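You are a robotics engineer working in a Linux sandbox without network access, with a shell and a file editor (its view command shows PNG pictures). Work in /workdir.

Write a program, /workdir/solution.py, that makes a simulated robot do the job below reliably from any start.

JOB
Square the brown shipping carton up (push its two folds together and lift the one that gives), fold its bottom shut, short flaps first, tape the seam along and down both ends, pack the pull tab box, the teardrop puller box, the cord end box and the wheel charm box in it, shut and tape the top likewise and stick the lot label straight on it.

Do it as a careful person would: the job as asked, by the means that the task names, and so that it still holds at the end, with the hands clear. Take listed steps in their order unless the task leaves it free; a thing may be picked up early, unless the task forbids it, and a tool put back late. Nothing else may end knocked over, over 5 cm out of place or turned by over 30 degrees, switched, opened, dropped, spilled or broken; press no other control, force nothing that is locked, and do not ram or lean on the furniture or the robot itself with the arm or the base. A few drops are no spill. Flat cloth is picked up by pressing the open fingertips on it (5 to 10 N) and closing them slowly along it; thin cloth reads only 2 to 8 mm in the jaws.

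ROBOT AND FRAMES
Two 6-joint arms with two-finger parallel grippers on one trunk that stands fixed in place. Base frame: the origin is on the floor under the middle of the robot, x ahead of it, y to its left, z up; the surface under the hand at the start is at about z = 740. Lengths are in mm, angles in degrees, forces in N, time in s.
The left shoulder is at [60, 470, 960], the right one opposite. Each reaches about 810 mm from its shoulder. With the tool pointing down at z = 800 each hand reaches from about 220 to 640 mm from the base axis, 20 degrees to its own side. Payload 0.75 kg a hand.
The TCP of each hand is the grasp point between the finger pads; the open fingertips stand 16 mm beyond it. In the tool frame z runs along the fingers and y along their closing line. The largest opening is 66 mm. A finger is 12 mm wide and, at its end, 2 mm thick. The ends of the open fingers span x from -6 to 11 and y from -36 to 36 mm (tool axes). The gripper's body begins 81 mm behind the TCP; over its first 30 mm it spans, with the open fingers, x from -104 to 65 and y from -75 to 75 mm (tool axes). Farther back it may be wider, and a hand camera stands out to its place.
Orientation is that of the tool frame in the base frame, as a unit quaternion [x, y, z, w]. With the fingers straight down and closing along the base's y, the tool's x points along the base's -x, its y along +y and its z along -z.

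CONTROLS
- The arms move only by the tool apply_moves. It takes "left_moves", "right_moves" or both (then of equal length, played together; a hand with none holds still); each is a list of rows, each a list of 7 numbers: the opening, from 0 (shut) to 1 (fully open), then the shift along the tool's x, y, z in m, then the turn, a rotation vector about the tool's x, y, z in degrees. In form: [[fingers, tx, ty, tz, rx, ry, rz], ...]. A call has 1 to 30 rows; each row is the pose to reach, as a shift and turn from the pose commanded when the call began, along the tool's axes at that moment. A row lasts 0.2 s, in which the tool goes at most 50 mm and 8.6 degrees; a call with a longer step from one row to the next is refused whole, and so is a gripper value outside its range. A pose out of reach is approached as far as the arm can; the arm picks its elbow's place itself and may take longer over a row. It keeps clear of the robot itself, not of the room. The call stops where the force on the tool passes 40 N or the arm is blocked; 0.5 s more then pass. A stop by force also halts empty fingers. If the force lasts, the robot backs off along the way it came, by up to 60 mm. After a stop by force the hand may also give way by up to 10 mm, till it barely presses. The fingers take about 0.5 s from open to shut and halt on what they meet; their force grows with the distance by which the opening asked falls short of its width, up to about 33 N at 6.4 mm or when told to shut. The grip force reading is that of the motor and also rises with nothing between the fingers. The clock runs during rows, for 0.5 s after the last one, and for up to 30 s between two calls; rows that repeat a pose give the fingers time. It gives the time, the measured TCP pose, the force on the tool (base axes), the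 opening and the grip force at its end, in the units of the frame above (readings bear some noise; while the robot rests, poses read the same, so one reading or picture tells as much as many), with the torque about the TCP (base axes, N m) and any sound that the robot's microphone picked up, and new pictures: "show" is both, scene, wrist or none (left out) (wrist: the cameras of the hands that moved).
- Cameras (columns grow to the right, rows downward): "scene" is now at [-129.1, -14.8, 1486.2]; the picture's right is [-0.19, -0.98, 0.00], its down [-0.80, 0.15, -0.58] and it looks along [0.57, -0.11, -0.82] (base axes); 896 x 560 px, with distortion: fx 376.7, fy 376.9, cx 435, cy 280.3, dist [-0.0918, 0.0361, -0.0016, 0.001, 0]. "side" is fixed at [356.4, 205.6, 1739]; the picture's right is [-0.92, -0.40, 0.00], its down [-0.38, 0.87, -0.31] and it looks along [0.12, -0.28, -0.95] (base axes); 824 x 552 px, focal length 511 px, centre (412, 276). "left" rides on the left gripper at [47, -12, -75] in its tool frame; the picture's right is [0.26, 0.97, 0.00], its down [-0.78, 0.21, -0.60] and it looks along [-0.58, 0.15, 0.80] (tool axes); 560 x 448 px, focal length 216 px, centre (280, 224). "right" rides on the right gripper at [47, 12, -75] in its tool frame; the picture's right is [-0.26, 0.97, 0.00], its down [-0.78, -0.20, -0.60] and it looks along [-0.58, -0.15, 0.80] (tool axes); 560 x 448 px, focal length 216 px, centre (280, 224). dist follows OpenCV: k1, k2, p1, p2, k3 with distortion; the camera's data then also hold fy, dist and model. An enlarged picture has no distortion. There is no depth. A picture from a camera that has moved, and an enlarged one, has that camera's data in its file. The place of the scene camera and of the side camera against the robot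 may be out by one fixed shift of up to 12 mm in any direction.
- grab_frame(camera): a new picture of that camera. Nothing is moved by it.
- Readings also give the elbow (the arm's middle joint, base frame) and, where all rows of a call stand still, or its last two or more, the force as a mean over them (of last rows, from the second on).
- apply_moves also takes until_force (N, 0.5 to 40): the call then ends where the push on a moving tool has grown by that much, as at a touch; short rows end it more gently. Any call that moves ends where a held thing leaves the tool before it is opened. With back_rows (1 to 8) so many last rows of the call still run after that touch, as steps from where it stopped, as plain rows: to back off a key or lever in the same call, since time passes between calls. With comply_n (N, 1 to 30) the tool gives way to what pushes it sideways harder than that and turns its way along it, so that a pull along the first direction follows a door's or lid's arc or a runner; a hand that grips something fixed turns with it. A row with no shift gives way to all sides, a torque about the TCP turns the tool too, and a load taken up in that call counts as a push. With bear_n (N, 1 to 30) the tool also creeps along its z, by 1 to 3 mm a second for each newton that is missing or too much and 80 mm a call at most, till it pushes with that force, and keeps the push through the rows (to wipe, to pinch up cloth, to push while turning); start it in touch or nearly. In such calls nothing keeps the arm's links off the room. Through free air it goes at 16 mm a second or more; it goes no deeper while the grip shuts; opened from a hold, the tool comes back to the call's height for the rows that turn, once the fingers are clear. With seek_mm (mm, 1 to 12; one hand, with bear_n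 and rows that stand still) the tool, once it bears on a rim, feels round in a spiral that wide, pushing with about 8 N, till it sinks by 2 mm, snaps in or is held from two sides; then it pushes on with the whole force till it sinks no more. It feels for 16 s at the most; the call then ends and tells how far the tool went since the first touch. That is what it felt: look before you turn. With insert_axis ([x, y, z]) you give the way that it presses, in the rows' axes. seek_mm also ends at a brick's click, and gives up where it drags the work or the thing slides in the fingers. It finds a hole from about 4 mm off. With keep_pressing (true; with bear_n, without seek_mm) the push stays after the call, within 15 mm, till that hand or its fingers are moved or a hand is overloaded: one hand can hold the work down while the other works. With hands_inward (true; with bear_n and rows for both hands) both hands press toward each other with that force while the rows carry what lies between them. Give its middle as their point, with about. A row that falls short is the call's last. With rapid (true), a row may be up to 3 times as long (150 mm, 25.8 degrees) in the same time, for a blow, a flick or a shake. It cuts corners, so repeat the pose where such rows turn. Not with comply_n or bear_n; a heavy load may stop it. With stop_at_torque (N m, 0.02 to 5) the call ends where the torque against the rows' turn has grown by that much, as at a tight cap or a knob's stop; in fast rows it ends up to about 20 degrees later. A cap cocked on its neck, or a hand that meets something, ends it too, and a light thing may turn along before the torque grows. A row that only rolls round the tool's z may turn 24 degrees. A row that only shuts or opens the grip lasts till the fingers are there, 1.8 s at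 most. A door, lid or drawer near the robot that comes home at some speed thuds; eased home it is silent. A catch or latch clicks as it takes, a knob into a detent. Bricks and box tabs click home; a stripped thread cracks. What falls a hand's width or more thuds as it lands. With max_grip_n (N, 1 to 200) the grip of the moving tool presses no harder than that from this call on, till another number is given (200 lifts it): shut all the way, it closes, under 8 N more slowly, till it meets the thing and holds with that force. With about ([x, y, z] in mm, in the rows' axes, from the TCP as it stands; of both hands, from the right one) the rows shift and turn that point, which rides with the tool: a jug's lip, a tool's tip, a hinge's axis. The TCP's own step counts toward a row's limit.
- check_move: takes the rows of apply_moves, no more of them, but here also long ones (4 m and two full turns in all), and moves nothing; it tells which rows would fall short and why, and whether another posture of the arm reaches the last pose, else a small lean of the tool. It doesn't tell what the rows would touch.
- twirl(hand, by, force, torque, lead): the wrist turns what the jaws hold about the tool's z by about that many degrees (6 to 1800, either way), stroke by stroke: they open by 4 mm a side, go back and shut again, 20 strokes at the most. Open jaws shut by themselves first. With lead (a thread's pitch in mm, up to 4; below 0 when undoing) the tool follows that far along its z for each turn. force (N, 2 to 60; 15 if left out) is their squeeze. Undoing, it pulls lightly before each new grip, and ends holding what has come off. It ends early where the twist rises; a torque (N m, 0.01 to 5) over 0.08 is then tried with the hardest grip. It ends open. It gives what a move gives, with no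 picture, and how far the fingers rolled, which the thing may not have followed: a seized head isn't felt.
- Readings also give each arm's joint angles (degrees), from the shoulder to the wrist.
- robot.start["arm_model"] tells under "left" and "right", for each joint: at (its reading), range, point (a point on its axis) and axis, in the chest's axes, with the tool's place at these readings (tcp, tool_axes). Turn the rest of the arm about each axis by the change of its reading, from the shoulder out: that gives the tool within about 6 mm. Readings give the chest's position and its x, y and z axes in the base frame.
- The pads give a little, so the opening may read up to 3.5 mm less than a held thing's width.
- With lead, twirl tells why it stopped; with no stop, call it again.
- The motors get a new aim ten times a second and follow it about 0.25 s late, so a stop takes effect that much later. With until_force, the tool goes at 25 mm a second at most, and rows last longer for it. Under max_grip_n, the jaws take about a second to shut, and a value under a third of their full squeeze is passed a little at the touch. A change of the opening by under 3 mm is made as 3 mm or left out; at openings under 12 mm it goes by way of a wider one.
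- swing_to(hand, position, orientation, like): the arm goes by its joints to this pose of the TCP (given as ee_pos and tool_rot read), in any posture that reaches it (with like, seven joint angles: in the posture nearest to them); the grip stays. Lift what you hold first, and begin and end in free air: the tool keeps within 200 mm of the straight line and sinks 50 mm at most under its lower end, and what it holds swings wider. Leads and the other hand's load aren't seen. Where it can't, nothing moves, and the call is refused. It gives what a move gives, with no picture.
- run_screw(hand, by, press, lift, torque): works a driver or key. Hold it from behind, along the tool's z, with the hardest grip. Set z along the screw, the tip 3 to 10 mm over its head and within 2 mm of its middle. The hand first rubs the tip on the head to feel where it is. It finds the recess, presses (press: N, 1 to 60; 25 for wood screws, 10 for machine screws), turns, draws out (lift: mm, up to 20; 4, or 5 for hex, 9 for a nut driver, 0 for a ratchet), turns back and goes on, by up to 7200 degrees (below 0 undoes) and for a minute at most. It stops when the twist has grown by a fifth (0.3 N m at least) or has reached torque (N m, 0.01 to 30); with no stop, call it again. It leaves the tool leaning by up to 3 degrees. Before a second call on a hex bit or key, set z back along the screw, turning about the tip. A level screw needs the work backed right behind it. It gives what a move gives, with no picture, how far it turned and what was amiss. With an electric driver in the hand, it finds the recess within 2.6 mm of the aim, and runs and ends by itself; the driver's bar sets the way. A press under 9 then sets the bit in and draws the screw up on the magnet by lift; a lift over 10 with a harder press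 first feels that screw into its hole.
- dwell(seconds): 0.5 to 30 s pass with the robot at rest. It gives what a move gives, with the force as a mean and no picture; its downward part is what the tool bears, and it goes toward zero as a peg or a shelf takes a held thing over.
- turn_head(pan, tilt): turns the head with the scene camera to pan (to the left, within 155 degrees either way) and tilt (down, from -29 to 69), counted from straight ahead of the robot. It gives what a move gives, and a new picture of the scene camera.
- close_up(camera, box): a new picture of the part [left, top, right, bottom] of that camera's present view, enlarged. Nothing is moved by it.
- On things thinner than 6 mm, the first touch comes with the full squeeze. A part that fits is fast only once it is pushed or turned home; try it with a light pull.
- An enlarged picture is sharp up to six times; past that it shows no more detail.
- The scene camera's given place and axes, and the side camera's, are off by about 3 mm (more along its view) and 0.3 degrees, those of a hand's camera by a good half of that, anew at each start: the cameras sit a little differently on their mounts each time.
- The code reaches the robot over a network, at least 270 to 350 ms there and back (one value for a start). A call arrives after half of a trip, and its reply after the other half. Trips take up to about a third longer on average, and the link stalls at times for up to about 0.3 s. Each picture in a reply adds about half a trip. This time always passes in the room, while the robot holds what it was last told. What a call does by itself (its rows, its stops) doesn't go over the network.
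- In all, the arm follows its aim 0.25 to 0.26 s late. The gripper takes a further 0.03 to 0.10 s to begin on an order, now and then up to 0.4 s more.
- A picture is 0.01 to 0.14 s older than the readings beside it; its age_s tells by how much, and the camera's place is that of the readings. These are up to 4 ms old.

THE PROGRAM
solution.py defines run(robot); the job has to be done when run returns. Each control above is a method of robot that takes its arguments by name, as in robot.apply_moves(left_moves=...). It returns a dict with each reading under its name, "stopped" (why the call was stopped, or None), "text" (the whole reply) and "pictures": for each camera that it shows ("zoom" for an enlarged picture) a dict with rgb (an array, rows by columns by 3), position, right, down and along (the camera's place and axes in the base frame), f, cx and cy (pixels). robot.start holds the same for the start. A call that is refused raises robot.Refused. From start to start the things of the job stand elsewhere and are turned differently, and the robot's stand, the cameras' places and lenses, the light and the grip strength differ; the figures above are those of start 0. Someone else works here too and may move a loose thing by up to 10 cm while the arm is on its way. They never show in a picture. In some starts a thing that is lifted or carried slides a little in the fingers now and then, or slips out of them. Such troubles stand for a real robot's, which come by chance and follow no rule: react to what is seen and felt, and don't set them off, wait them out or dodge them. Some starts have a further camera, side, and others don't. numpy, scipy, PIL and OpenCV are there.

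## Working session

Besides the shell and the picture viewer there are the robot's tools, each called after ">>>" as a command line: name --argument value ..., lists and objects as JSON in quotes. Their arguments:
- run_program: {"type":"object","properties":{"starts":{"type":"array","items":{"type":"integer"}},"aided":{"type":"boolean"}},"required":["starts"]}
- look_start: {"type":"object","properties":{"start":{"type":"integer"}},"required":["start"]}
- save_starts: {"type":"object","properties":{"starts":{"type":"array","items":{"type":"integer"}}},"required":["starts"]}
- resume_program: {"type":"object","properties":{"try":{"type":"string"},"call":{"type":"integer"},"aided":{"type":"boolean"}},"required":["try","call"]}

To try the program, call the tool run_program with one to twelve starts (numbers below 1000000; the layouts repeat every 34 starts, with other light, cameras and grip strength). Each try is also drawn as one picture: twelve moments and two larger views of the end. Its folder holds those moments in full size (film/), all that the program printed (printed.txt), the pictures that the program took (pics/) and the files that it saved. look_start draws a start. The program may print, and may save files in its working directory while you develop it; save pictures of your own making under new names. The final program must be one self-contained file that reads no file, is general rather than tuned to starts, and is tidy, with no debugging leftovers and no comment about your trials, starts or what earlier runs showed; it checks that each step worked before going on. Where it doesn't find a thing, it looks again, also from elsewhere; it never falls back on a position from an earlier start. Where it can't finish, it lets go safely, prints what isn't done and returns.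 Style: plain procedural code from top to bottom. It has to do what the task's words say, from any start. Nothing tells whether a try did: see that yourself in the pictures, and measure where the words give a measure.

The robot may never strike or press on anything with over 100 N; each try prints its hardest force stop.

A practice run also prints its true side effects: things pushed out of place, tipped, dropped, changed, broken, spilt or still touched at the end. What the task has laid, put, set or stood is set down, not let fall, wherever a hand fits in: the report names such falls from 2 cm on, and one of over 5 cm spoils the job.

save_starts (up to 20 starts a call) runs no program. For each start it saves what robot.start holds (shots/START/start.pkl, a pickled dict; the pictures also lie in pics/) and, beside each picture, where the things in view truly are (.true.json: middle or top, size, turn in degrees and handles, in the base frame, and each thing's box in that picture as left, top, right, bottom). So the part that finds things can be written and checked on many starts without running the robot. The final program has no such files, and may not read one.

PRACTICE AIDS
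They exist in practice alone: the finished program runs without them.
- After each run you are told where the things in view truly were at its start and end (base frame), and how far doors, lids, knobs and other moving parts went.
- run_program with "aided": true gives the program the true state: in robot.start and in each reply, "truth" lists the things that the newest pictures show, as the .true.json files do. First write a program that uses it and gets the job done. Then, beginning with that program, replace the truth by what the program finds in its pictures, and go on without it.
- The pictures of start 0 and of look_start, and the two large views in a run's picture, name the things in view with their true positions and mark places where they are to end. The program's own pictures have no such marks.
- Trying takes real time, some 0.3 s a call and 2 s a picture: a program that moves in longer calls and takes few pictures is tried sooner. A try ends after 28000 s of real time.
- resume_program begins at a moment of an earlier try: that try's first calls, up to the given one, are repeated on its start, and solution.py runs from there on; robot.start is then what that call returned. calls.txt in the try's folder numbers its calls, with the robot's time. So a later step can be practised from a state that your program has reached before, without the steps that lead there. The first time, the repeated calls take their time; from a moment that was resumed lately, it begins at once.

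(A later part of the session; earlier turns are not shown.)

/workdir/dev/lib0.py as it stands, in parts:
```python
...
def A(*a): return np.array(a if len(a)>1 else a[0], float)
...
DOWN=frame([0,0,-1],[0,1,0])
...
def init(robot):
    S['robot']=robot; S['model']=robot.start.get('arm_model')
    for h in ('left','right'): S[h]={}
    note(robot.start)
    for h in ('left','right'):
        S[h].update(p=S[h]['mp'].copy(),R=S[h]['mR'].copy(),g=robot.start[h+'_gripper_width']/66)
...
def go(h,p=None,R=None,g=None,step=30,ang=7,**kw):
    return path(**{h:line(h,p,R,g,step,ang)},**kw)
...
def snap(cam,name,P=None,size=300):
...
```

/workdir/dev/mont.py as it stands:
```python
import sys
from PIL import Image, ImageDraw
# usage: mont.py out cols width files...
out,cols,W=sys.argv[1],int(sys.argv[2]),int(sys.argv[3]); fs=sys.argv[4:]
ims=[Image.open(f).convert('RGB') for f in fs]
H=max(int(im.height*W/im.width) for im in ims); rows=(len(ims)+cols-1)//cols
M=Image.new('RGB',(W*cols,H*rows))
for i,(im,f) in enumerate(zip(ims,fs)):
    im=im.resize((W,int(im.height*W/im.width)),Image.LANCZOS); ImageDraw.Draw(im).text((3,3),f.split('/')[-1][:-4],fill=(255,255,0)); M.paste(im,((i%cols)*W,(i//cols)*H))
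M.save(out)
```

>>> run_program --starts '[27]' --aided true

```text
start 27: the program ran to its end; ended at 51 s after 42 calls; force stops 0; side effects: lot carton right is still touched; lot carton left is still touched; picture: runs/011_start27/film.png
truly, at the start (base frame, mm): brown shipping carton middle [413.0, -130.0, 742.0], turned -95.0 degrees; pull tab box middle [299.0, 132.0, 757.0], turned -64.0 degrees; brown shipping carton inside top [373.0, -127.0, 818.0], turned -95.0 degrees; teardrop puller box middle [299.0, 277.0, 757.0], turned -96.0 degrees; cord end box middle [458.0, 186.0, 757.0], turned 2.0 degrees; wheel charm box middle [462.0, 280.0, 757.0], turned -137.0 degrees; lot label middle [594.0, 174.0, 815.0], turned -93.0 degrees; brown shipping carton left bottom flap middle [336.0, -89.0, 748.0], turned to 0.0 degrees (shut 90.0, open 0.0); brown shipping carton front bottom flap middle [329.0, -124.0, 742.0], turned to 0.0 degrees (shut 90.0, open 0.0); brown shipping carton left wall middle [416.0, -95.0, 748.0], turned to 2.0 degrees (shut 90.0, open 0.0); brown shipping carton left top flap middle [495.0, -102.0, 748.0], turned to 0.0 degrees (shut 90.0, open 0.0); brown shipping carton back bottom flap middle [318.0, -273.0, 751.0], turned to 0.0 degrees (shut 90.0, open 0.0); brown shipping carton front top flap middle [496.0, -137.0, 742.0], turned to 0.0 degrees (shut 90.0, open 0.0); label feeder middle [620.0, 172.0, 777.0], turned -93.0 degrees; brown shipping carton back wall middle [401.0, -280.0, 751.0], turned to 178.0 degrees (shut 90.0, open 0.0)
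truly, at the end (base frame, mm): brown shipping carton middle [435.0, -115.0, 768.0], turned -93.0 degrees; pull tab box middle [299.0, 132.0, 757.0], turned -64.0 degrees; brown shipping carton inside top [396.0, -94.0, 842.0], turned -93.0 degrees; teardrop puller box middle [299.0, 277.0, 757.0], turned -96.0 degrees; cord end box middle [458.0, 186.0, 757.0], turned 2.0 degrees; wheel charm box middle [462.0, 280.0, 757.0], turned -137.0 degrees; lot label middle [594.0, 174.0, 815.0], turned -93.0 degrees; brown shipping carton left wall middle [437.0, -79.0, 766.0], turned to 2.0 degrees (shut 90.0, open 0.0); brown shipping carton back wall middle [427.0, -258.0, 813.0], turned to 178.0 degrees (shut 90.0, open 0.0); brown shipping carton right bottom flap middle [346.0, -289.0, 815.0], turned to -0.0 degrees (shut 90.0, open 0.0); brown shipping carton left bottom flap middle [357.0, -75.0, 766.0], turned to 0.0 degrees (shut 90.0, open 0.0); brown shipping carton left top flap middle [517.0, -83.0, 766.0], turned to 0.0 degrees (shut 90.0, open 0.0); brown shipping carton back bottom flap middle [344.0, -253.0, 812.0], turned to 0.0 degrees (shut 90.0, open 0.0); brown shipping carton back top flap middle [511.0, -262.0, 813.0], turned to 0.0 degrees (shut 90.0, open 0.0); brown shipping carton front bottom flap middle [351.0, -110.0, 768.0], turned to 0.0 degrees (shut 90.0, open 0.0); brown shipping carton front top flap middle [519.0, -119.0, 768.0], turned to -0.0 degrees (shut 90.0, open 0.0)
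truly, parts that move: brown shipping carton left bottom flap turns from 90 (shut) to 0 (open) degrees: 0 at the start, 0 to 0 on the way, 0 at the end; brown shipping carton front bottom flap turns from 90 (shut) to 0 (open) degrees: 0 at the start, 0 to 0.1 on the way, 0 at the end; brown shipping carton left wall turns from 90 (shut) to 0 (open) degrees: 2 at the start, 2 to 2.1 on the way, 2 at the end; brown shipping carton left top flap turns from 90 (shut) to 0 (open) degrees: 0 at the start, 0 to 0 on the way, 0 at the end; brown shipping carton back bottom flap turns from 90 (shut) to 0 (open) degrees: 0 at the start, 0 to 0 on the way, 0 at the end; brown shipping carton front top flap turns from 90 (shut) to 0 (open) degrees: 0 at the start, 0 to 0 on the way, -0 at the end; brown shipping carton back wall turns from 90 (shut) to 0 (open) degrees: 178 at the start, 178 to 178 on the way, 178 at the end; brown shipping carton back top flap turns from 90 (shut) to 0 (open) degrees: 0 at the start, 0 to 0 on the way, 0 at the end
```

```bash
cd /workdir; d=$(ls -d runs/* | tail -1); cat $d/out.txt | sed 's/np.float64//g;s/array//g'; python3 dev/mont.py v/a.png 3 520 $d/a?.png
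```

```text
  lag [('left', (1.9), ([-8.5,  8.4,  4.9])), ('right', (2.8), ([-0.4, -0.3,  4.7]))]
  lag [('left', (2.0), ([-8.5,  6.9,  5.3])), ('right', (2.6), ([0.5, 0.4, 4.3]))]
  lag [('left', (1.7), ([-7. ,  7.1,  5.1])), ('right', (2.4), ([0.4, 0.5, 4.1]))]
  lag [('left', (1.5), ([-7.7,  7.6,  5.6])), ('right', (2.6), ([2.3, 0.8, 5.3]))]
  lag [('left', (2.1), ([-6.6,  7.5,  5. ])), ('right', (3.2), ([ 2.3, -0.3,  4.7]))]
  lag [('left', (2.1), ([-7.8,  6.8,  5.5])), ('right', (2.5), ([-0.4,  0.1,  5.1]))]
  lag [('left', (1.5), ([-7.7,  8.1,  5.6])), ('right', (2.7), ([0. , 0.5, 5.1]))]
  lag [('left', (3.4), ([-10.2,   9.3,   7.7])), ('right', (2.3), ([0. , 0. , 4.1]))]
  lag [('left', (6.0), ([-8.8, 10.5, 10.9])), ('right', (2.1), ([-0.7, -0.4,  4.7]))]
  lag [('right', (2.6), ([-0.7, -1.1,  7. ]))]
  lag [('right', (5.0), ([-2.8, -3.2, 13.5]))]
  lag [('right', (7.4), ([-8.6, -2.9, 24.9]))]
 t=20.5 l cmd [424.4  -0.1 762.3] err [ 1.3  0.1 -0.1] rot [0.2 0.4 0.3] F [ 0.9 -0.3  2.5] w 66.0
 t=20.5 r cmd [ 393.5 -381.9  765.7] err [1.1 4.  1.2] rot [ 1.2 -0.1 -1. ] F [-1.4 -0.4  7.2] w 65.4
[424.9  -8.3 748.3] [ 389.3 -404.3  741.9]
 t=22.1 l cmd [423.  -16.1 762.3] err [3.9 2.  2.7] rot [ 0.2 -0.1  0.2] F [-9.  10.6  6.8] w 66.0
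 t=24.7 r cmd [ 396.5 -347.1  765.7] err [  1.5 -16.8   1.1] rot [ 0.6  0.4 -2.8] F [-10.9 -14.1  12.1] w 66.0
    lw=2 | C [416.0, -133.0, 742.0] y-95.0 t0
 t=30.6 r cmd [ 398.4 -325.2  860.7] err [  2.5 -22.6  -7.5] rot [-0.2  0.9 -2.4] F [ -0.1 -12.4  -4.3] w 66.0
    lw=2 | C [421.0, -126.0, 768.0] y-95.0 t14
0 t=34.2 r cmd [ 399.1 -317.2  859.7] err [  5.7 -29.2  -3.4] rot [-0.3  0.3 -2.7] F [ -4.  -16.1   1.8] w 66.0
 t=34.2 l cmd [423.  -16.1 762.3] err [12.2  9.7  2.3] rot [ 0.5 -0.2  0.6] F [-3.3  9.6  7.9] w 66.0
    lw=2 | C [423.0, -125.0, 768.0] y-94.0 t14
1 t=36.5 r cmd [ 399.8 -309.2  858.7] err [  8.7 -35.9  -0.6] rot [-0.6 -0.2 -3. ] F [ -6.2 -20.5   5.4] w 66.0
 t=36.5 l cmd [423.  -16.1 762.3] err [13.3 10.5  2.2] rot [ 0.5 -0.2  0.7] F [-3.8 10.9  8.8] w 66.0
    lw=2 | C [425.0, -124.0, 769.0] y-94.0 t15
2 t=38.7 r cmd [ 400.5 -301.3  857.7] err [ 11.1 -42.6  -0.6] rot [-0.9 -0.4 -3.4] F [ -7.2 -24.4   6.6] w 66.0
 t=38.7 l cmd [423.  -16.1 762.3] err [14.9 12.1  1.9] rot [ 0.5 -0.2  0.8] F [-3.3 12.1  9.8] w 66.0
    lw=2 | C [427.0, -122.0, 769.0] y-94.0 t14
3 t=41.0 r cmd [ 401.2 -293.3  856.7] err [ 13.9 -49.2  -1.2] rot [-1.2 -0.6 -3.8] F [ -6.5 -27.2   7.3] w 66.0
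 t=41.0 l cmd [423.  -16.1 762.3] err [16.4 14.2  2.2] rot [ 0.6 -0.2  0.8] F [-2.5 13.1 10.5] w 66.0
    lw=2 | C [429.0, -120.0, 768.0] y-94.0 t14
STOP stopped in row 4 (right hand): the arm was blocked (hand on something outside); the commanded pose is now the measured one
4 t=42.9 r cmd [ 418.3 -341.1  855.1] err [0. 0. 0.] rot [0. 0. 0.] F [4.6 0.4 0.7] w 66.0
 t=42.9 l cmd [423.  -16.1 762.3] err [17.6 15.2  2.4] rot [ 0.5 -0.1  1.1] F [ 2.4 -1.5 -0.1] w 66.0
    lw=2 | C [431.0, -119.0, 768.0] y-93.0 t14
5 t=45.2 r cmd [ 419.  -333.1  854.1] err [-0.3 -8.1  0.9] rot [ 0.   0.1 -0.5] F [-4.1 -3.7  2.6] w 66.0
 t=45.2 l cmd [423.  -16.1 762.3] err [17.7 15.3  2.5] rot [ 0.5 -0.1  1. ] F [ 1.5 -1.9  0.2] w 66.0
    lw=2 | C [431.0, -118.0, 768.0] y-93.0 t14
6 t=47.5 r cmd [ 419.7 -325.2  853.1] err [  0.8 -14.9   0.6] rot [-0.3  0.  -1. ] F [-7.6 -9.2  3.3] w 66.0
 t=47.5 l cmd [423.  -16.1 762.3] err [19.3 16.5  2.6] rot [ 0.6 -0.2  1. ] F [1.2 0.2 0.6] w 66.0
    lw=2 | C [432.0, -117.0, 768.0] y-93.0 t14
7 t=49.7 r cmd [ 420.4 -317.2  852.1] err [  2.8 -21.2   0.6] rot [-0.6 -0.1 -1.4] F [ -7.4 -11.6   4.8] w 66.0
 t=49.7 l cmd [423.  -16.1 762.3] err [21.5 18.8  2.6] rot [ 0.7 -0.3  1.2] F [1.4 2.  2.4] w 66.0
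    lw=2 | C [435.0, -115.0, 768.0] y-93.0 t14
```

View /workdir/v/a.png

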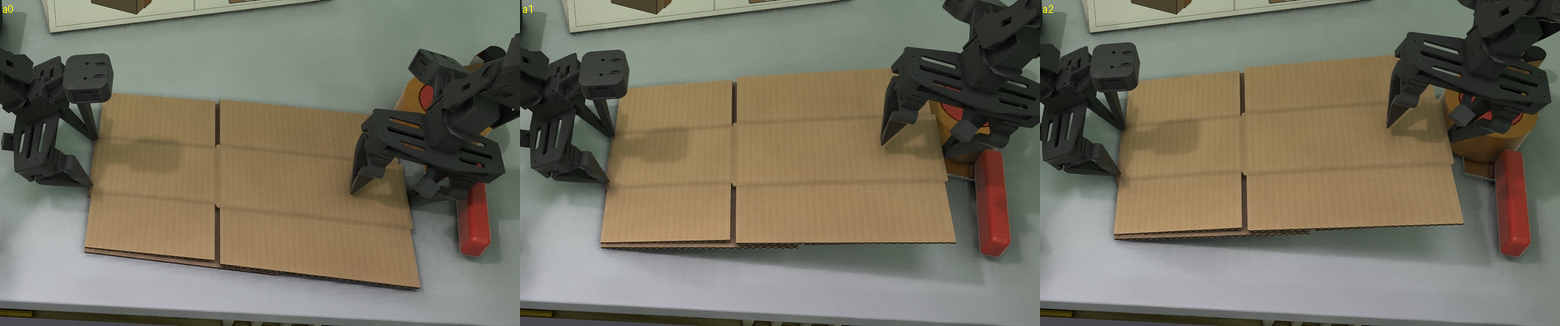

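```bash
cd /workdir
cat > dev/e5.py <<'E'
def look(h,eye,at,up=[0,0,1]):
    cam={'left':(A(47,-12,-75),A(.26,.97,0),A(-.58,.15,.8)),'right':(A(47,12,-75),A(-.26,.97,0),A(-.58,-.15,.8))}[h]
def run(robot):
    init(robot)
    c=A(413,-130,0); C=Z(-5)   # x: away, y: left
    W=lambda x,y,z: c+C@A(x,y,z)
    go('left',[300,300,1000])
    R=C@Y(-25)@DOWN
    for nm,y in (('R',-290),('L',70)):
        go('right',W(-150,y,830),R); go('right',W(-150,y,775),R)
        snap('right','a'+nm,W(-90,-260 if nm=='R' else 110,748),90)
        go('right',W(-150,y,830),R)
    for nm,y in (('L',110),('R',-260)):
        go('right',W(20,y-12,800),C@Y(30)@DOWN if nm=='R' else C@X(20)@DOWN)
        snap('right','b'+nm,W(-44,y,750),50)
E
cat dev/lib0.py dev/e5.py > solution.py
```

```text
(no output)
```

>>> run_program --starts '[27]'

```text
start 27: the program ran to its end; ended at 24 s after 17 calls; force stops 0; side effects: none; picture: runs/012_start27/film.png
truly, at the start (base frame, mm): brown shipping carton middle [413.0, -130.0, 742.0], turned -95.0 degrees; pull tab box middle [299.0, 132.0, 757.0], turned -64.0 degrees; brown shipping carton inside top [373.0, -127.0, 818.0], turned -95.0 degrees; teardrop puller box middle [299.0, 277.0, 757.0], turned -96.0 degrees; cord end box middle [458.0, 186.0, 757.0], turned 2.0 degrees; wheel charm box middle [462.0, 280.0, 757.0], turned -137.0 degrees; lot label middle [594.0, 174.0, 815.0], turned -93.0 degrees; brown shipping carton left bottom flap middle [336.0, -89.0, 748.0], turned to 0.0 degrees (shut 90.0, open 0.0); brown shipping carton front bottom flap middle [329.0, -124.0, 742.0], turned to 0.0 degrees (shut 90.0, open 0.0); brown shipping carton left wall middle [416.0, -95.0, 748.0], turned to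 2.0 degrees (shut 90.0, open 0.0); brown shipping carton left top flap middle [495.0, -102.0, 748.0], turned to 0.0 degrees (shut 90.0, open 0.0); brown shipping carton back bottom flap middle [318.0, -273.0, 751.0], turned to 0.0 degrees (shut 90.0, open 0.0); brown shipping carton front top flap middle [496.0, -137.0, 742.0], turned to 0.0 degrees (shut 90.0, open 0.0); label feeder middle [620.0, 172.0, 777.0], turned -93.0 degrees; brown shipping carton back wall middle [401.0, -280.0, 751.0], turned to 178.0 degrees (shut 90.0, open 0.0)
truly, at the end (base frame, mm): brown shipping carton middle [413.0, -130.0, 742.0], turned -95.0 degrees; pull tab box middle [299.0, 132.0, 757.0], turned -64.0 degrees; brown shipping carton inside top [373.0, -127.0, 818.0], turned -95.0 degrees; teardrop puller box middle [299.0, 277.0, 757.0], turned -96.0 degrees; cord end box middle [458.0, 186.0, 757.0], turned 2.0 degrees; wheel charm box middle [462.0, 280.0, 757.0], turned -137.0 degrees; lot label middle [594.0, 174.0, 815.0], turned -93.0 degrees; red tape gun middle [468.0, -456.0, 769.0], turned -12.0 degrees; brown shipping carton back wall middle [401.0, -280.0, 751.0], turned to 178.0 degrees (shut 90.0, open 0.0); brown shipping carton back top flap middle [485.0, -286.0, 751.0], turned to 0.0 degrees (shut 90.0, open 0.0); brown shipping carton back bottom flap middle [318.0, -273.0, 751.0], turned to 0.0 degrees (shut 90.0, open 0.0); brown shipping carton front top flap middle [496.0, -137.0, 742.0], turned to 0.0 degrees (shut 90.0, open 0.0); brown shipping carton front bottom flap middle [329.0, -124.0, 742.0], turned to 0.0 degrees (shut 90.0, open 0.0); brown shipping carton left wall middle [416.0, -95.0, 748.0], turned to 2.0 degrees (shut 90.0, open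 0.0); brown shipping carton left top flap middle [495.0, -102.0, 748.0], turned to 0.0 degrees (shut 90.0, open 0.0); brown shipping carton left bottom flap middle [336.0, -89.0, 748.0], turned to 0.0 degrees (shut 90.0, open 0.0)
truly, parts that move: brown shipping carton left bottom flap turns from 90 (shut) to 0 (open) degrees: 0 at the start, 0 to 0 on the way, 0 at the end; brown shipping carton front bottom flap turns from 90 (shut) to 0 (open) degrees: 0 at the start, 0 to 0 on the way, 0 at the end; brown shipping carton left wall turns from 90 (shut) to 0 (open) degrees: 2 at the start, 2 to 2 on the way, 2 at the end; brown shipping carton left top flap turns from 90 (shut) to 0 (open) degrees: 0 at the start, 0 to 0 on the way, 0 at the end; brown shipping carton back bottom flap turns from 90 (shut) to 0 (open) degrees: 0 at the start, 0 to 0 on the way, 0 at the end; brown shipping carton front top flap turns from 90 (shut) to 0 (open) degrees: 0 at the start, 0 to 0 on the way, 0 at the end; brown shipping carton back wall turns from 90 (shut) to 0 (open) degrees: 178 at the start, 178 to 178 on the way, 178 at the end; brown shipping carton back top flap turns from 90 (shut) to 0 (open) degrees: 0 at the start, 0 to 0 on the way, 0 at the end
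```

```bash
cd /workdir; d=$(ls -d runs/* | tail -1); cat $d/out.txt; python3 dev/mont.py v/a.png 2 700 $d/a?.png $d/b?.png
```

```text
cat: runs/012_start27/out.txt: No such file or directory
```

View /workdir/v/a.png

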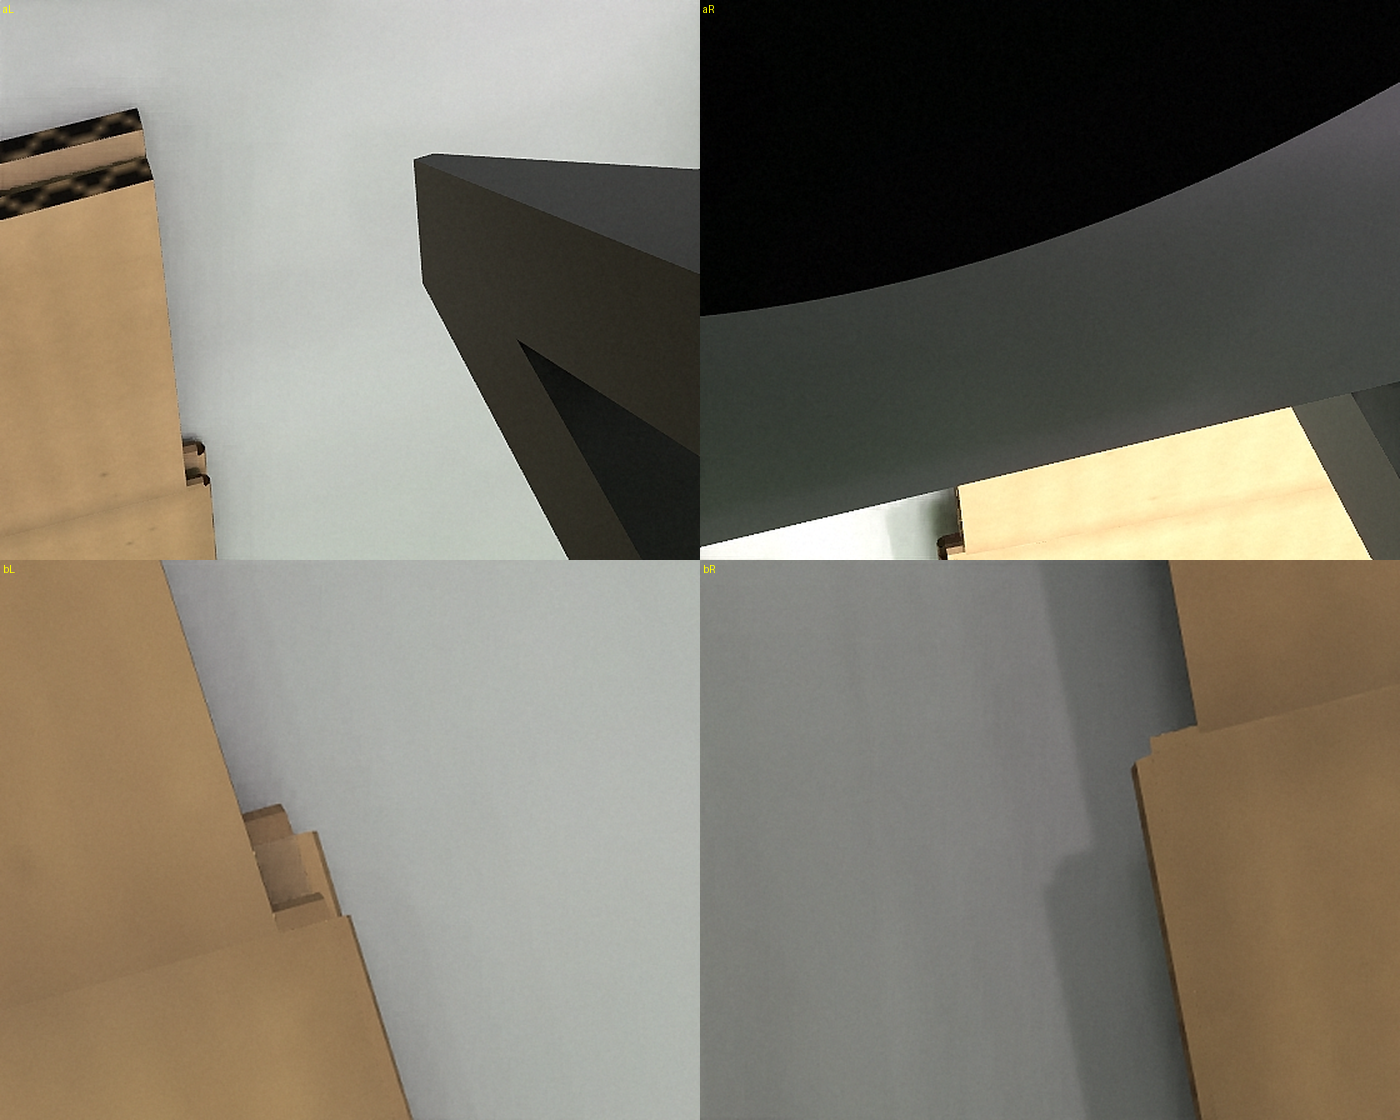

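```bash
cd /workdir; ls runs/008_start27/film; python3 - <<'E'
from PIL import Image
a=Image.open('runs/008_start27/b40.png'); b=Image.open('runs/011_start27/a1.png')
M=Image.new('RGB',(1400,800))
for i,im in enumerate((a,b)):
    M.paste(im.crop((60,220,280,420)).resize((440,400),Image.LANCZOS),(0,i*400))
    M.paste(im.crop((600,140,896,420)).resize((423,400),Image.LANCZOS),(450,i*400))
M.paste(Image.open('runs/008_start27/b70.png').crop((120,250,660,480)).resize((540,230)),(870,0))
M.save('v/a.png')
E
```

```text
00_0s.png
01_6s.png
02_12s.png
03_17s.png
04_20s.png
05_24s.png
06_24s.png
07_28s.png
08_32s.png
09_37s.png
10_48s.png
11_49s.png
```

View /workdir/v/a.png

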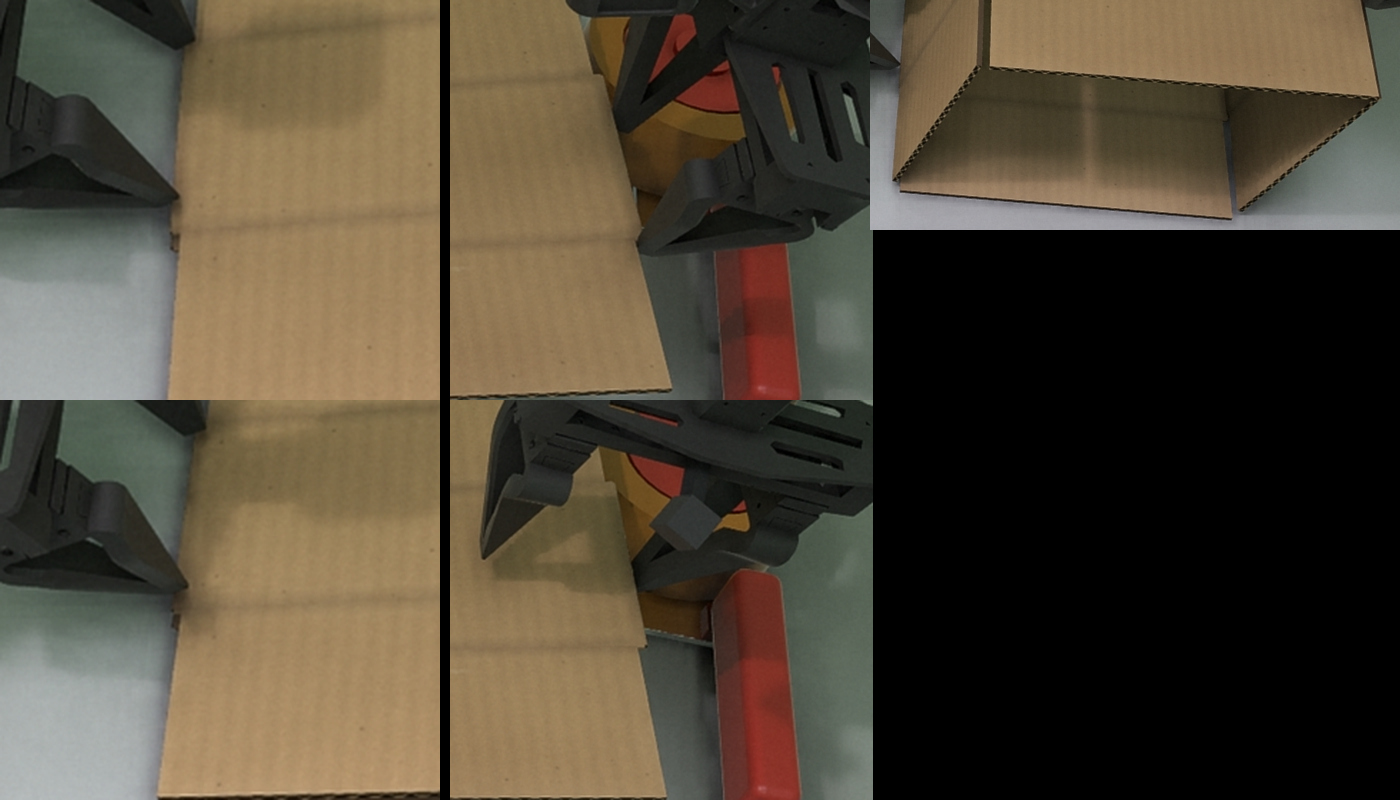

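```bash
cd /workdir; ls; ls dev runs; cat dev/lib0.py
```

```text
dev
pics
runs
shots
solution.py
start0
v
dev:
e1.py
e2.py
e3.py
e4.py
e5.py
fitk.py
kin.py
lib0.py
mont.py
off.py
rect.py

runs:
003_start4
004_start4
005_start4
006_start4
007_start4
008_start27
009_start27
010_start27
011_start27
012_start27
import numpy as np, json, cv2
from PIL import Image
from scipy.spatial.transform import Rotation as Rot
np.set_printoptions(precision=1, suppress=True, linewidth=200)
def A(*a): return np.array(a if len(a)>1 else a[0], float)
def unit(v): v=A(v); return v/np.linalg.norm(v)
def rv(v): return Rot.from_rotvec(np.radians(A(v))).as_matrix()
def rvec(R): return np.degrees(Rot.from_matrix(R).as_rotvec())
def frame(z,y):
    z=unit(z); y=A(y); y=unit(y-z*(y@z)); return np.column_stack([np.cross(y,z),y,z])
DOWN=frame([0,0,-1],[0,1,0])
S={}
def note(r):
    if 'left_ee_pos' in r:
        S['last']=r
        for h in ('left','right'):
            S[h]['mp']=A(r[h+'_ee_pos']); S[h]['mR']=Rot.from_quat(r[h+'_tool_rot']).as_matrix(); S[h]['F']=A(r[h+'_wrist_force'])
    if r.get('truth'): S['truth']={t['name'].replace('brown shipping carton','C'):t for t in r['truth']}
    return r
def init(robot):
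    S['robot']=robot; S['model']=robot.start.get('arm_model')
    for h in ('left','right'): S[h]={}
    note(robot.start)
    for h in ('left','right'):
        S[h].update(p=S[h]['mp'].copy(),R=S[h]['mR'].copy(),g=robot.start[h+'_gripper_width']/66)
def rep(h,tag='',J=0):
    s=S[h]; r=S['last']
    print(f"{tag} t={r['time']} {h[0]} cmd {s['p']} err {s['mp']-s['p']} rot {rvec(s['mR']@s['R'].T)} F {s['F']} w {r[h+'_gripper_width']}"+(f" J {A(r[h+'_joint angles'])[[0,1,3,4,5,6]]}" if J else ''))
def path(**kw):
    """left=[(p,R,g),...] absolute rows"""
    robot=S['robot']; tr={h:kw.pop(h) for h in ('left','right') if kw.get(h) is not None}
    kw.pop('left',0); kw.pop('right',0)
    n=max(len(v) for v in tr.values()); show=kw.pop('show',None)
    for i in range(0,n,30):
        a={}
        for h,v in tr.items():
            s=S[h]; v=(v+[v[-1]]*n)[i:min(n,i+30)]
            a[h+'_moves']=[[float(g)]+list(map(float,s['R'].T@(p-s['p'])/1000))+list(map(float,rvec(s['R'].T@R))) for p,R,g in v]
            s['p'],s['R'],s['g']=v[-1]
        if show and i+30>=n: a['show']=show
        r=note(robot.apply_moves(**a,**kw))
        open('log.jsonl','a').write(json.dumps(dict(kw=kw,moved=list(tr),cmd={h:[S[h]['p'].tolist(),S[h]['R'].tolist()] for h in('left','right')},r={k:v for k,v in r.items() if k not in('pictures','text','truth')}),default=str)+'\n')
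        if r['stopped']:
            print('STOP',r['stopped'])
            for h in tr: S[h]['p'],S[h]['R']=S[h]['mp'].copy(),S[h]['mR'].copy()
            break
    return r
def line(h,p=None,R=None,g=None,step=30,ang=7,n=None,start=None):
    s=S[h]; p0,R0,g0=start or (s['p'],s['R'],s['g'])
    p=p0 if p is None else A(p); R=R0 if R is None else R; g=g0 if g is None else g
    w=rvec(R0.T@R)
    n=n or int(max(1,np.ceil(np.linalg.norm(p-p0)/step),np.ceil(np.linalg.norm(w)/ang)))
    return [(p0+(p-p0)*k/n,R0@rv(w*k/n),g) for k in range(1,n+1)]
def go(h,p=None,R=None,g=None,step=30,ang=7,**kw):
    return path(**{h:line(h,p,R,g,step,ang)},**kw)
def proj(c,P):
    d=np.atleast_2d(A(P))-c['position']; x=d@c['right']/(d@c['along']); y=d@c['down']/(d@c['along'])
    if c.get('dist') is not None:
        k1,k2,p1,p2,k3=c['dist']; r2=x*x+y*y; k=1+r2*(k1+r2*(k2+r2*k3))
        x,y=x*k+2*p1*x*y+p2*(r2+2*x*x),y*k+p1*(r2+2*y*y)+2*p2*x*y
    return np.column_stack([c['cx']+c['f']*x,c['cy']+c.get('fy',c['f'])*y])
def snap(cam,name,P=None,size=300):
    robot=S['robot']
    if P is None:
        p=robot.grab_frame(camera=cam)['pictures'][cam]
    else:
        c=S.get('cam_'+cam) if cam in('side',) else None
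        if c is None: c=S['cam_'+cam]=robot.grab_frame(camera=cam)['pictures'][cam]
        u,v=proj(c,P)[0]; H,W=c['rgb'].shape[:2]; hw=min(W/2,c['f']*size/2/np.linalg.norm(A(P)-c['position'])); hh=hw*H/W
        u=np.clip(u,hw,W-hw); v=np.clip(v,hh,H-hh)
        p=robot.close_up(camera=cam,box=[int(u-hw),int(v-hh),int(u+hw),int(v+hh)])['pictures']['zoom']
    Image.fromarray(p['rgb']).save(name+'.png')
    json.dump({k:(np.asarray(v).tolist()) for k,v in p.items() if k!='rgb'},open(name+'.json','w'))
    return p
def tru(*names,cams=('scene','side')):
    T={}
    for c in cams:
        note(S['robot'].grab_frame(camera=c)); T.update(S['truth'])
    S['truth']=T
    for n,t in T.items():
        if any(k in n for k in names): print('   ',n,{k:v for k,v in t.items() if k in('centre','top','yaw','tilt','now','foot_top_z')})
    return T
def angs(tag='',cams=('side',)):
    T=tru(cams=cams)
    print('  ',tag,' '.join(f"{''.join(w[0] for w in n.split()[1:])}={t['now']:.0f}" for n,t in sorted(T.items()) if 'now' in t and (abs(t['now'])>1.5 and 'back wall' not in n)), '|',' '.join(f"{n} {t.get('centre',t.get('top'))} y{t['yaw']} t{t.get('tilt')}" for n,t in T.items() if n in('C',)))
def fk(h,q):
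    m=S['model'][h]; R=np.eye(3); t=np.zeros(3); pts=[]; axs=[]
    for k,j in enumerate((0,1,3,4,5,6)):
        a=unit(m['axis'][j]); c=A(m['point'][j]); pts.append(R@c+t+[0,0,960]); axs.append(R@a)
        Q=rv(a*(q[k]-m['at'][j])); t=R@(c-Q@c)+t; R=R@Q
    return R@A(m['tcp'])+t+[0,0,960],R@A(m['tool_axes']).T,A(pts),A(axs)
def ik(h,p,R,q):
    q=A(q).copy(); lim=A([S['model'][h]['range'][j] for j in (0,1,3,4,5,6)])
    for it in range(80):
        p1,R1,pts,axs=fk(h,q); e=np.r_[A(p)-p1,np.radians(rvec(R@R1.T))*200]
        if np.linalg.norm(e)<.2: break
        J=np.vstack([np.cross(axs,p1-pts).T,axs.T*200])
        d=np.degrees(J.T@np.linalg.solve(J@J.T+100*np.eye(6),e)); q=np.clip(q+d*min(1,15/np.abs(d).max()),lim[:,0],lim[:,1])
    return q,np.linalg.norm(e)
S['left']={}; S['right']={}; Z=lambda a:rv([0,0,a]); X=lambda a:rv([a,0,0]); Y=lambda a:rv([0,a,0])
import builtins,os
def print(*a):
    if 'robot' in S: builtins.print(*a,file=open('out.txt','a'))
    else: builtins.print(*a)
def tip(p,R,y=0): return A(p)-16*R[:,2]-2.5*R[:,0]-y*R[:,1]
def mtip(h,y=0): s=S[h]; return s['mp']+s['mR']@A(2.5,y,16)
def fix(n=2,**tg):
    for i in range(n):
        a={}
        for h,(p,R) in tg.items():
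            s=S[h]; a[h]=line(h,s['p']+A(p)-s['mp'],R@s['mR'].T@s['R'],n=2)
        path(**a)
def touch(dirs,step=2.5,thr=3.5,n=16,back=3,v=0):
    """dirs {hand:dir}; step until lag grows"""
    lag=lambda h:(S[h]['p']-S[h]['mp'])@dirs[h]
    dirs={h:unit(d) for h,d in dirs.items()}; base={h:lag(h) for h in dirs}; todo=list(dirs)
    for i in range(n):
        path(**{h:line(h,S[h]['p']+step*dirs[h],n=1) for h in todo})
        if v: print('  lag',[(h,round(lag(h),1),S[h]['F']) for h in todo])
        todo=[h for h in todo if lag(h)<base[h]+thr]
        if not todo: break
    if back: path(**{h:line(h,S[h]['p']-(lag(h)-base[h]+back-3)*dirs[h],n=1) for h in dirs})
    return not todo
```

```bash
cd /workdir; cat dev/e4.py; echo ------; cat dev/e5.py; echo -----; cat dev/off.py; cat dev/mont.py; cat dev/rect.py
```

```text
def run(robot):
    init(robot)
    c=A(413,-130,0); C=Z(-5)   # x: away, y: left
    W=lambda x,y,z: c+C@A(x,y,z)
    RL=C@X(-40)@Z(-90)@DOWN; RR=C@X(16)@DOWN
    path(left=line('left',tip(W(0,125,800),RL),RL,n=25),right=line('right',tip(W(0,-280,800),RR,-33),RR,n=25))
    L,R=tip(W(0,122,765),RL),tip(W(0,-280,765),RR,-33)
    path(left=line('left',L,RL,n=4),right=line('right',R,RR,n=4))
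    touch({'left':[0,0,-1],'right':[0,0,-1]},v=1,back=5); rep('left'); rep('right'); print(mtip('left'),mtip('right',-33))
    go('left',S['left']['p']+C@A(0,-16,0),step=4); rep('left')
    go('right',S['right']['p']+C@A(0,35,0),step=4); rep('right'); angs()
    snap('scene','a0',W(0,-75,790),600)
    go('right',S['right']['p']+C@A(0,22,95),step=6); rep('right'); angs()
    snap('scene','a1',W(0,-75,790),600)
    for d in range(8):
        go('right',S['right']['p']+C@A(0,8,-1),step=2); rep('right',d); rep('left'); angs()
        if S['truth']['C left wall']['now']>20: break
    snap('scene','a2',W(0,-75,790),600)
------
def look(h,eye,at,up=[0,0,1]):
    cam={'left':(A(47,-12,-75),A(.26,.97,0),A(-.58,.15,.8)),'right':(A(47,12,-75),A(-.26,.97,0),A(-.58,-.15,.8))}[h]
def run(robot):
    init(robot)
    c=A(413,-130,0); C=Z(-5)   # x: away, y: left
    W=lambda x,y,z: c+C@A(x,y,z)
    go('left',[300,300,1000])
    R=C@Y(-25)@DOWN
    for nm,y in (('R',-290),('L',70)):
        go('right',W(-150,y,830),R); go('right',W(-150,y,775),R)
        snap('right','a'+nm,W(-90,-260 if nm=='R' else 110,748),90)
        go('right',W(-150,y,830),R)
    for nm,y in (('L',110),('R',-260)):
        go('right',W(20,y-12,800),C@Y(30)@DOWN if nm=='R' else C@X(20)@DOWN)
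        snap('right','b'+nm,W(-44,y,750),50)
-----
import sys,pickle; sys.path.insert(0,'/workdir/dev')
from rect import *
S['model']=pickle.load(open('/workdir/shots/4/start.pkl','rb'))['arm_model']
def trace(h,poses,q=None):
    q=q if q is not None else A(S['model'][h]['at'])[[0,1,3,4,5,6]]
    p,R,_,_=fk(h,q)
    for p1,R1 in poses:
        worst=0; jump=0
        for pp,RR,g in line(h,p1,R1,0,20,5,start=(p,R,0)):
            q1,e=ik(h,pp,RR,q); worst=max(worst,e); jump=max(jump,np.abs(q1-q).max()); q=q1
        print(A(p1),q,'err %.1f jump %.0f'%(worst,jump)); p,R=A(p1),R1
    return q
import sys
from PIL import Image, ImageDraw
# usage: mont.py out cols width files...
out,cols,W=sys.argv[1],int(sys.argv[2]),int(sys.argv[3]); fs=sys.argv[4:]
ims=[Image.open(f).convert('RGB') for f in fs]
H=max(int(im.height*W/im.width) for im in ims); rows=(len(ims)+cols-1)//cols
M=Image.new('RGB',(W*cols,H*rows))
for i,(im,f) in enumerate(zip(ims,fs)):
    im=im.resize((W,int(im.height*W/im.width)),Image.LANCZOS); ImageDraw.Draw(im).text((3,3),f.split('/')[-1][:-4],fill=(255,255,0)); M.paste(im,((i%cols)*W,(i//cols)*H))
M.save(out)
import sys; sys.path.insert(0,'/workdir/dev')
from lib0 import *
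def load(path):
    c={k:(np.array(v) if isinstance(v,list) else v) for k,v in json.load(open(path+'.json')).items()}
    c['rgb']=np.array(Image.open(path+'.png').convert('RGB')); return c
def rect(c,o,ex,ey,xr,yr,s=3,grid=20):
    xs=np.arange(xr[0],xr[1],1/s); ys=np.arange(yr[1],yr[0],-1/s)
    X,Y=np.meshgrid(xs,ys); P=A(o)+X.reshape(-1,1)*A(ex)+Y.reshape(-1,1)*A(ey)
    uv=proj(c,P).reshape(X.shape+(2,)).astype(np.float32)-0.5
    im=cv2.remap(c['rgb'],uv[...,0],uv[...,1],cv2.INTER_CUBIC)
    if grid:
        ov=im.copy()
        for x in range(int(np.ceil(xr[0]/grid)*grid),int(xr[1]),grid):
            u=int((x-xr[0])*s); cv2.line(ov,(u,0),(u,im.shape[0]),(0,255,255),1); cv2.putText(im,str(x),(u+1,10),0,.35,(255,255,0),1); cv2.putText(ov,str(x),(u+1,10),0,.35,(255,255,0),1)
        for y in range(int(np.ceil(yr[0]/grid)*grid),int(yr[1]),grid):
            v=int((yr[1]-y)*s); cv2.line(ov,(0,v),(im.shape[1],v),(0,255,255),1); cv2.putText(im,str(y),(0,v-1),0,.35,(255,255,0),1); cv2.putText(ov,str(y),(0,v-1),0,.35,(255,255,0),1)
        im=cv2.addWeighted(im,.75,ov,.25,0)
    return im
```

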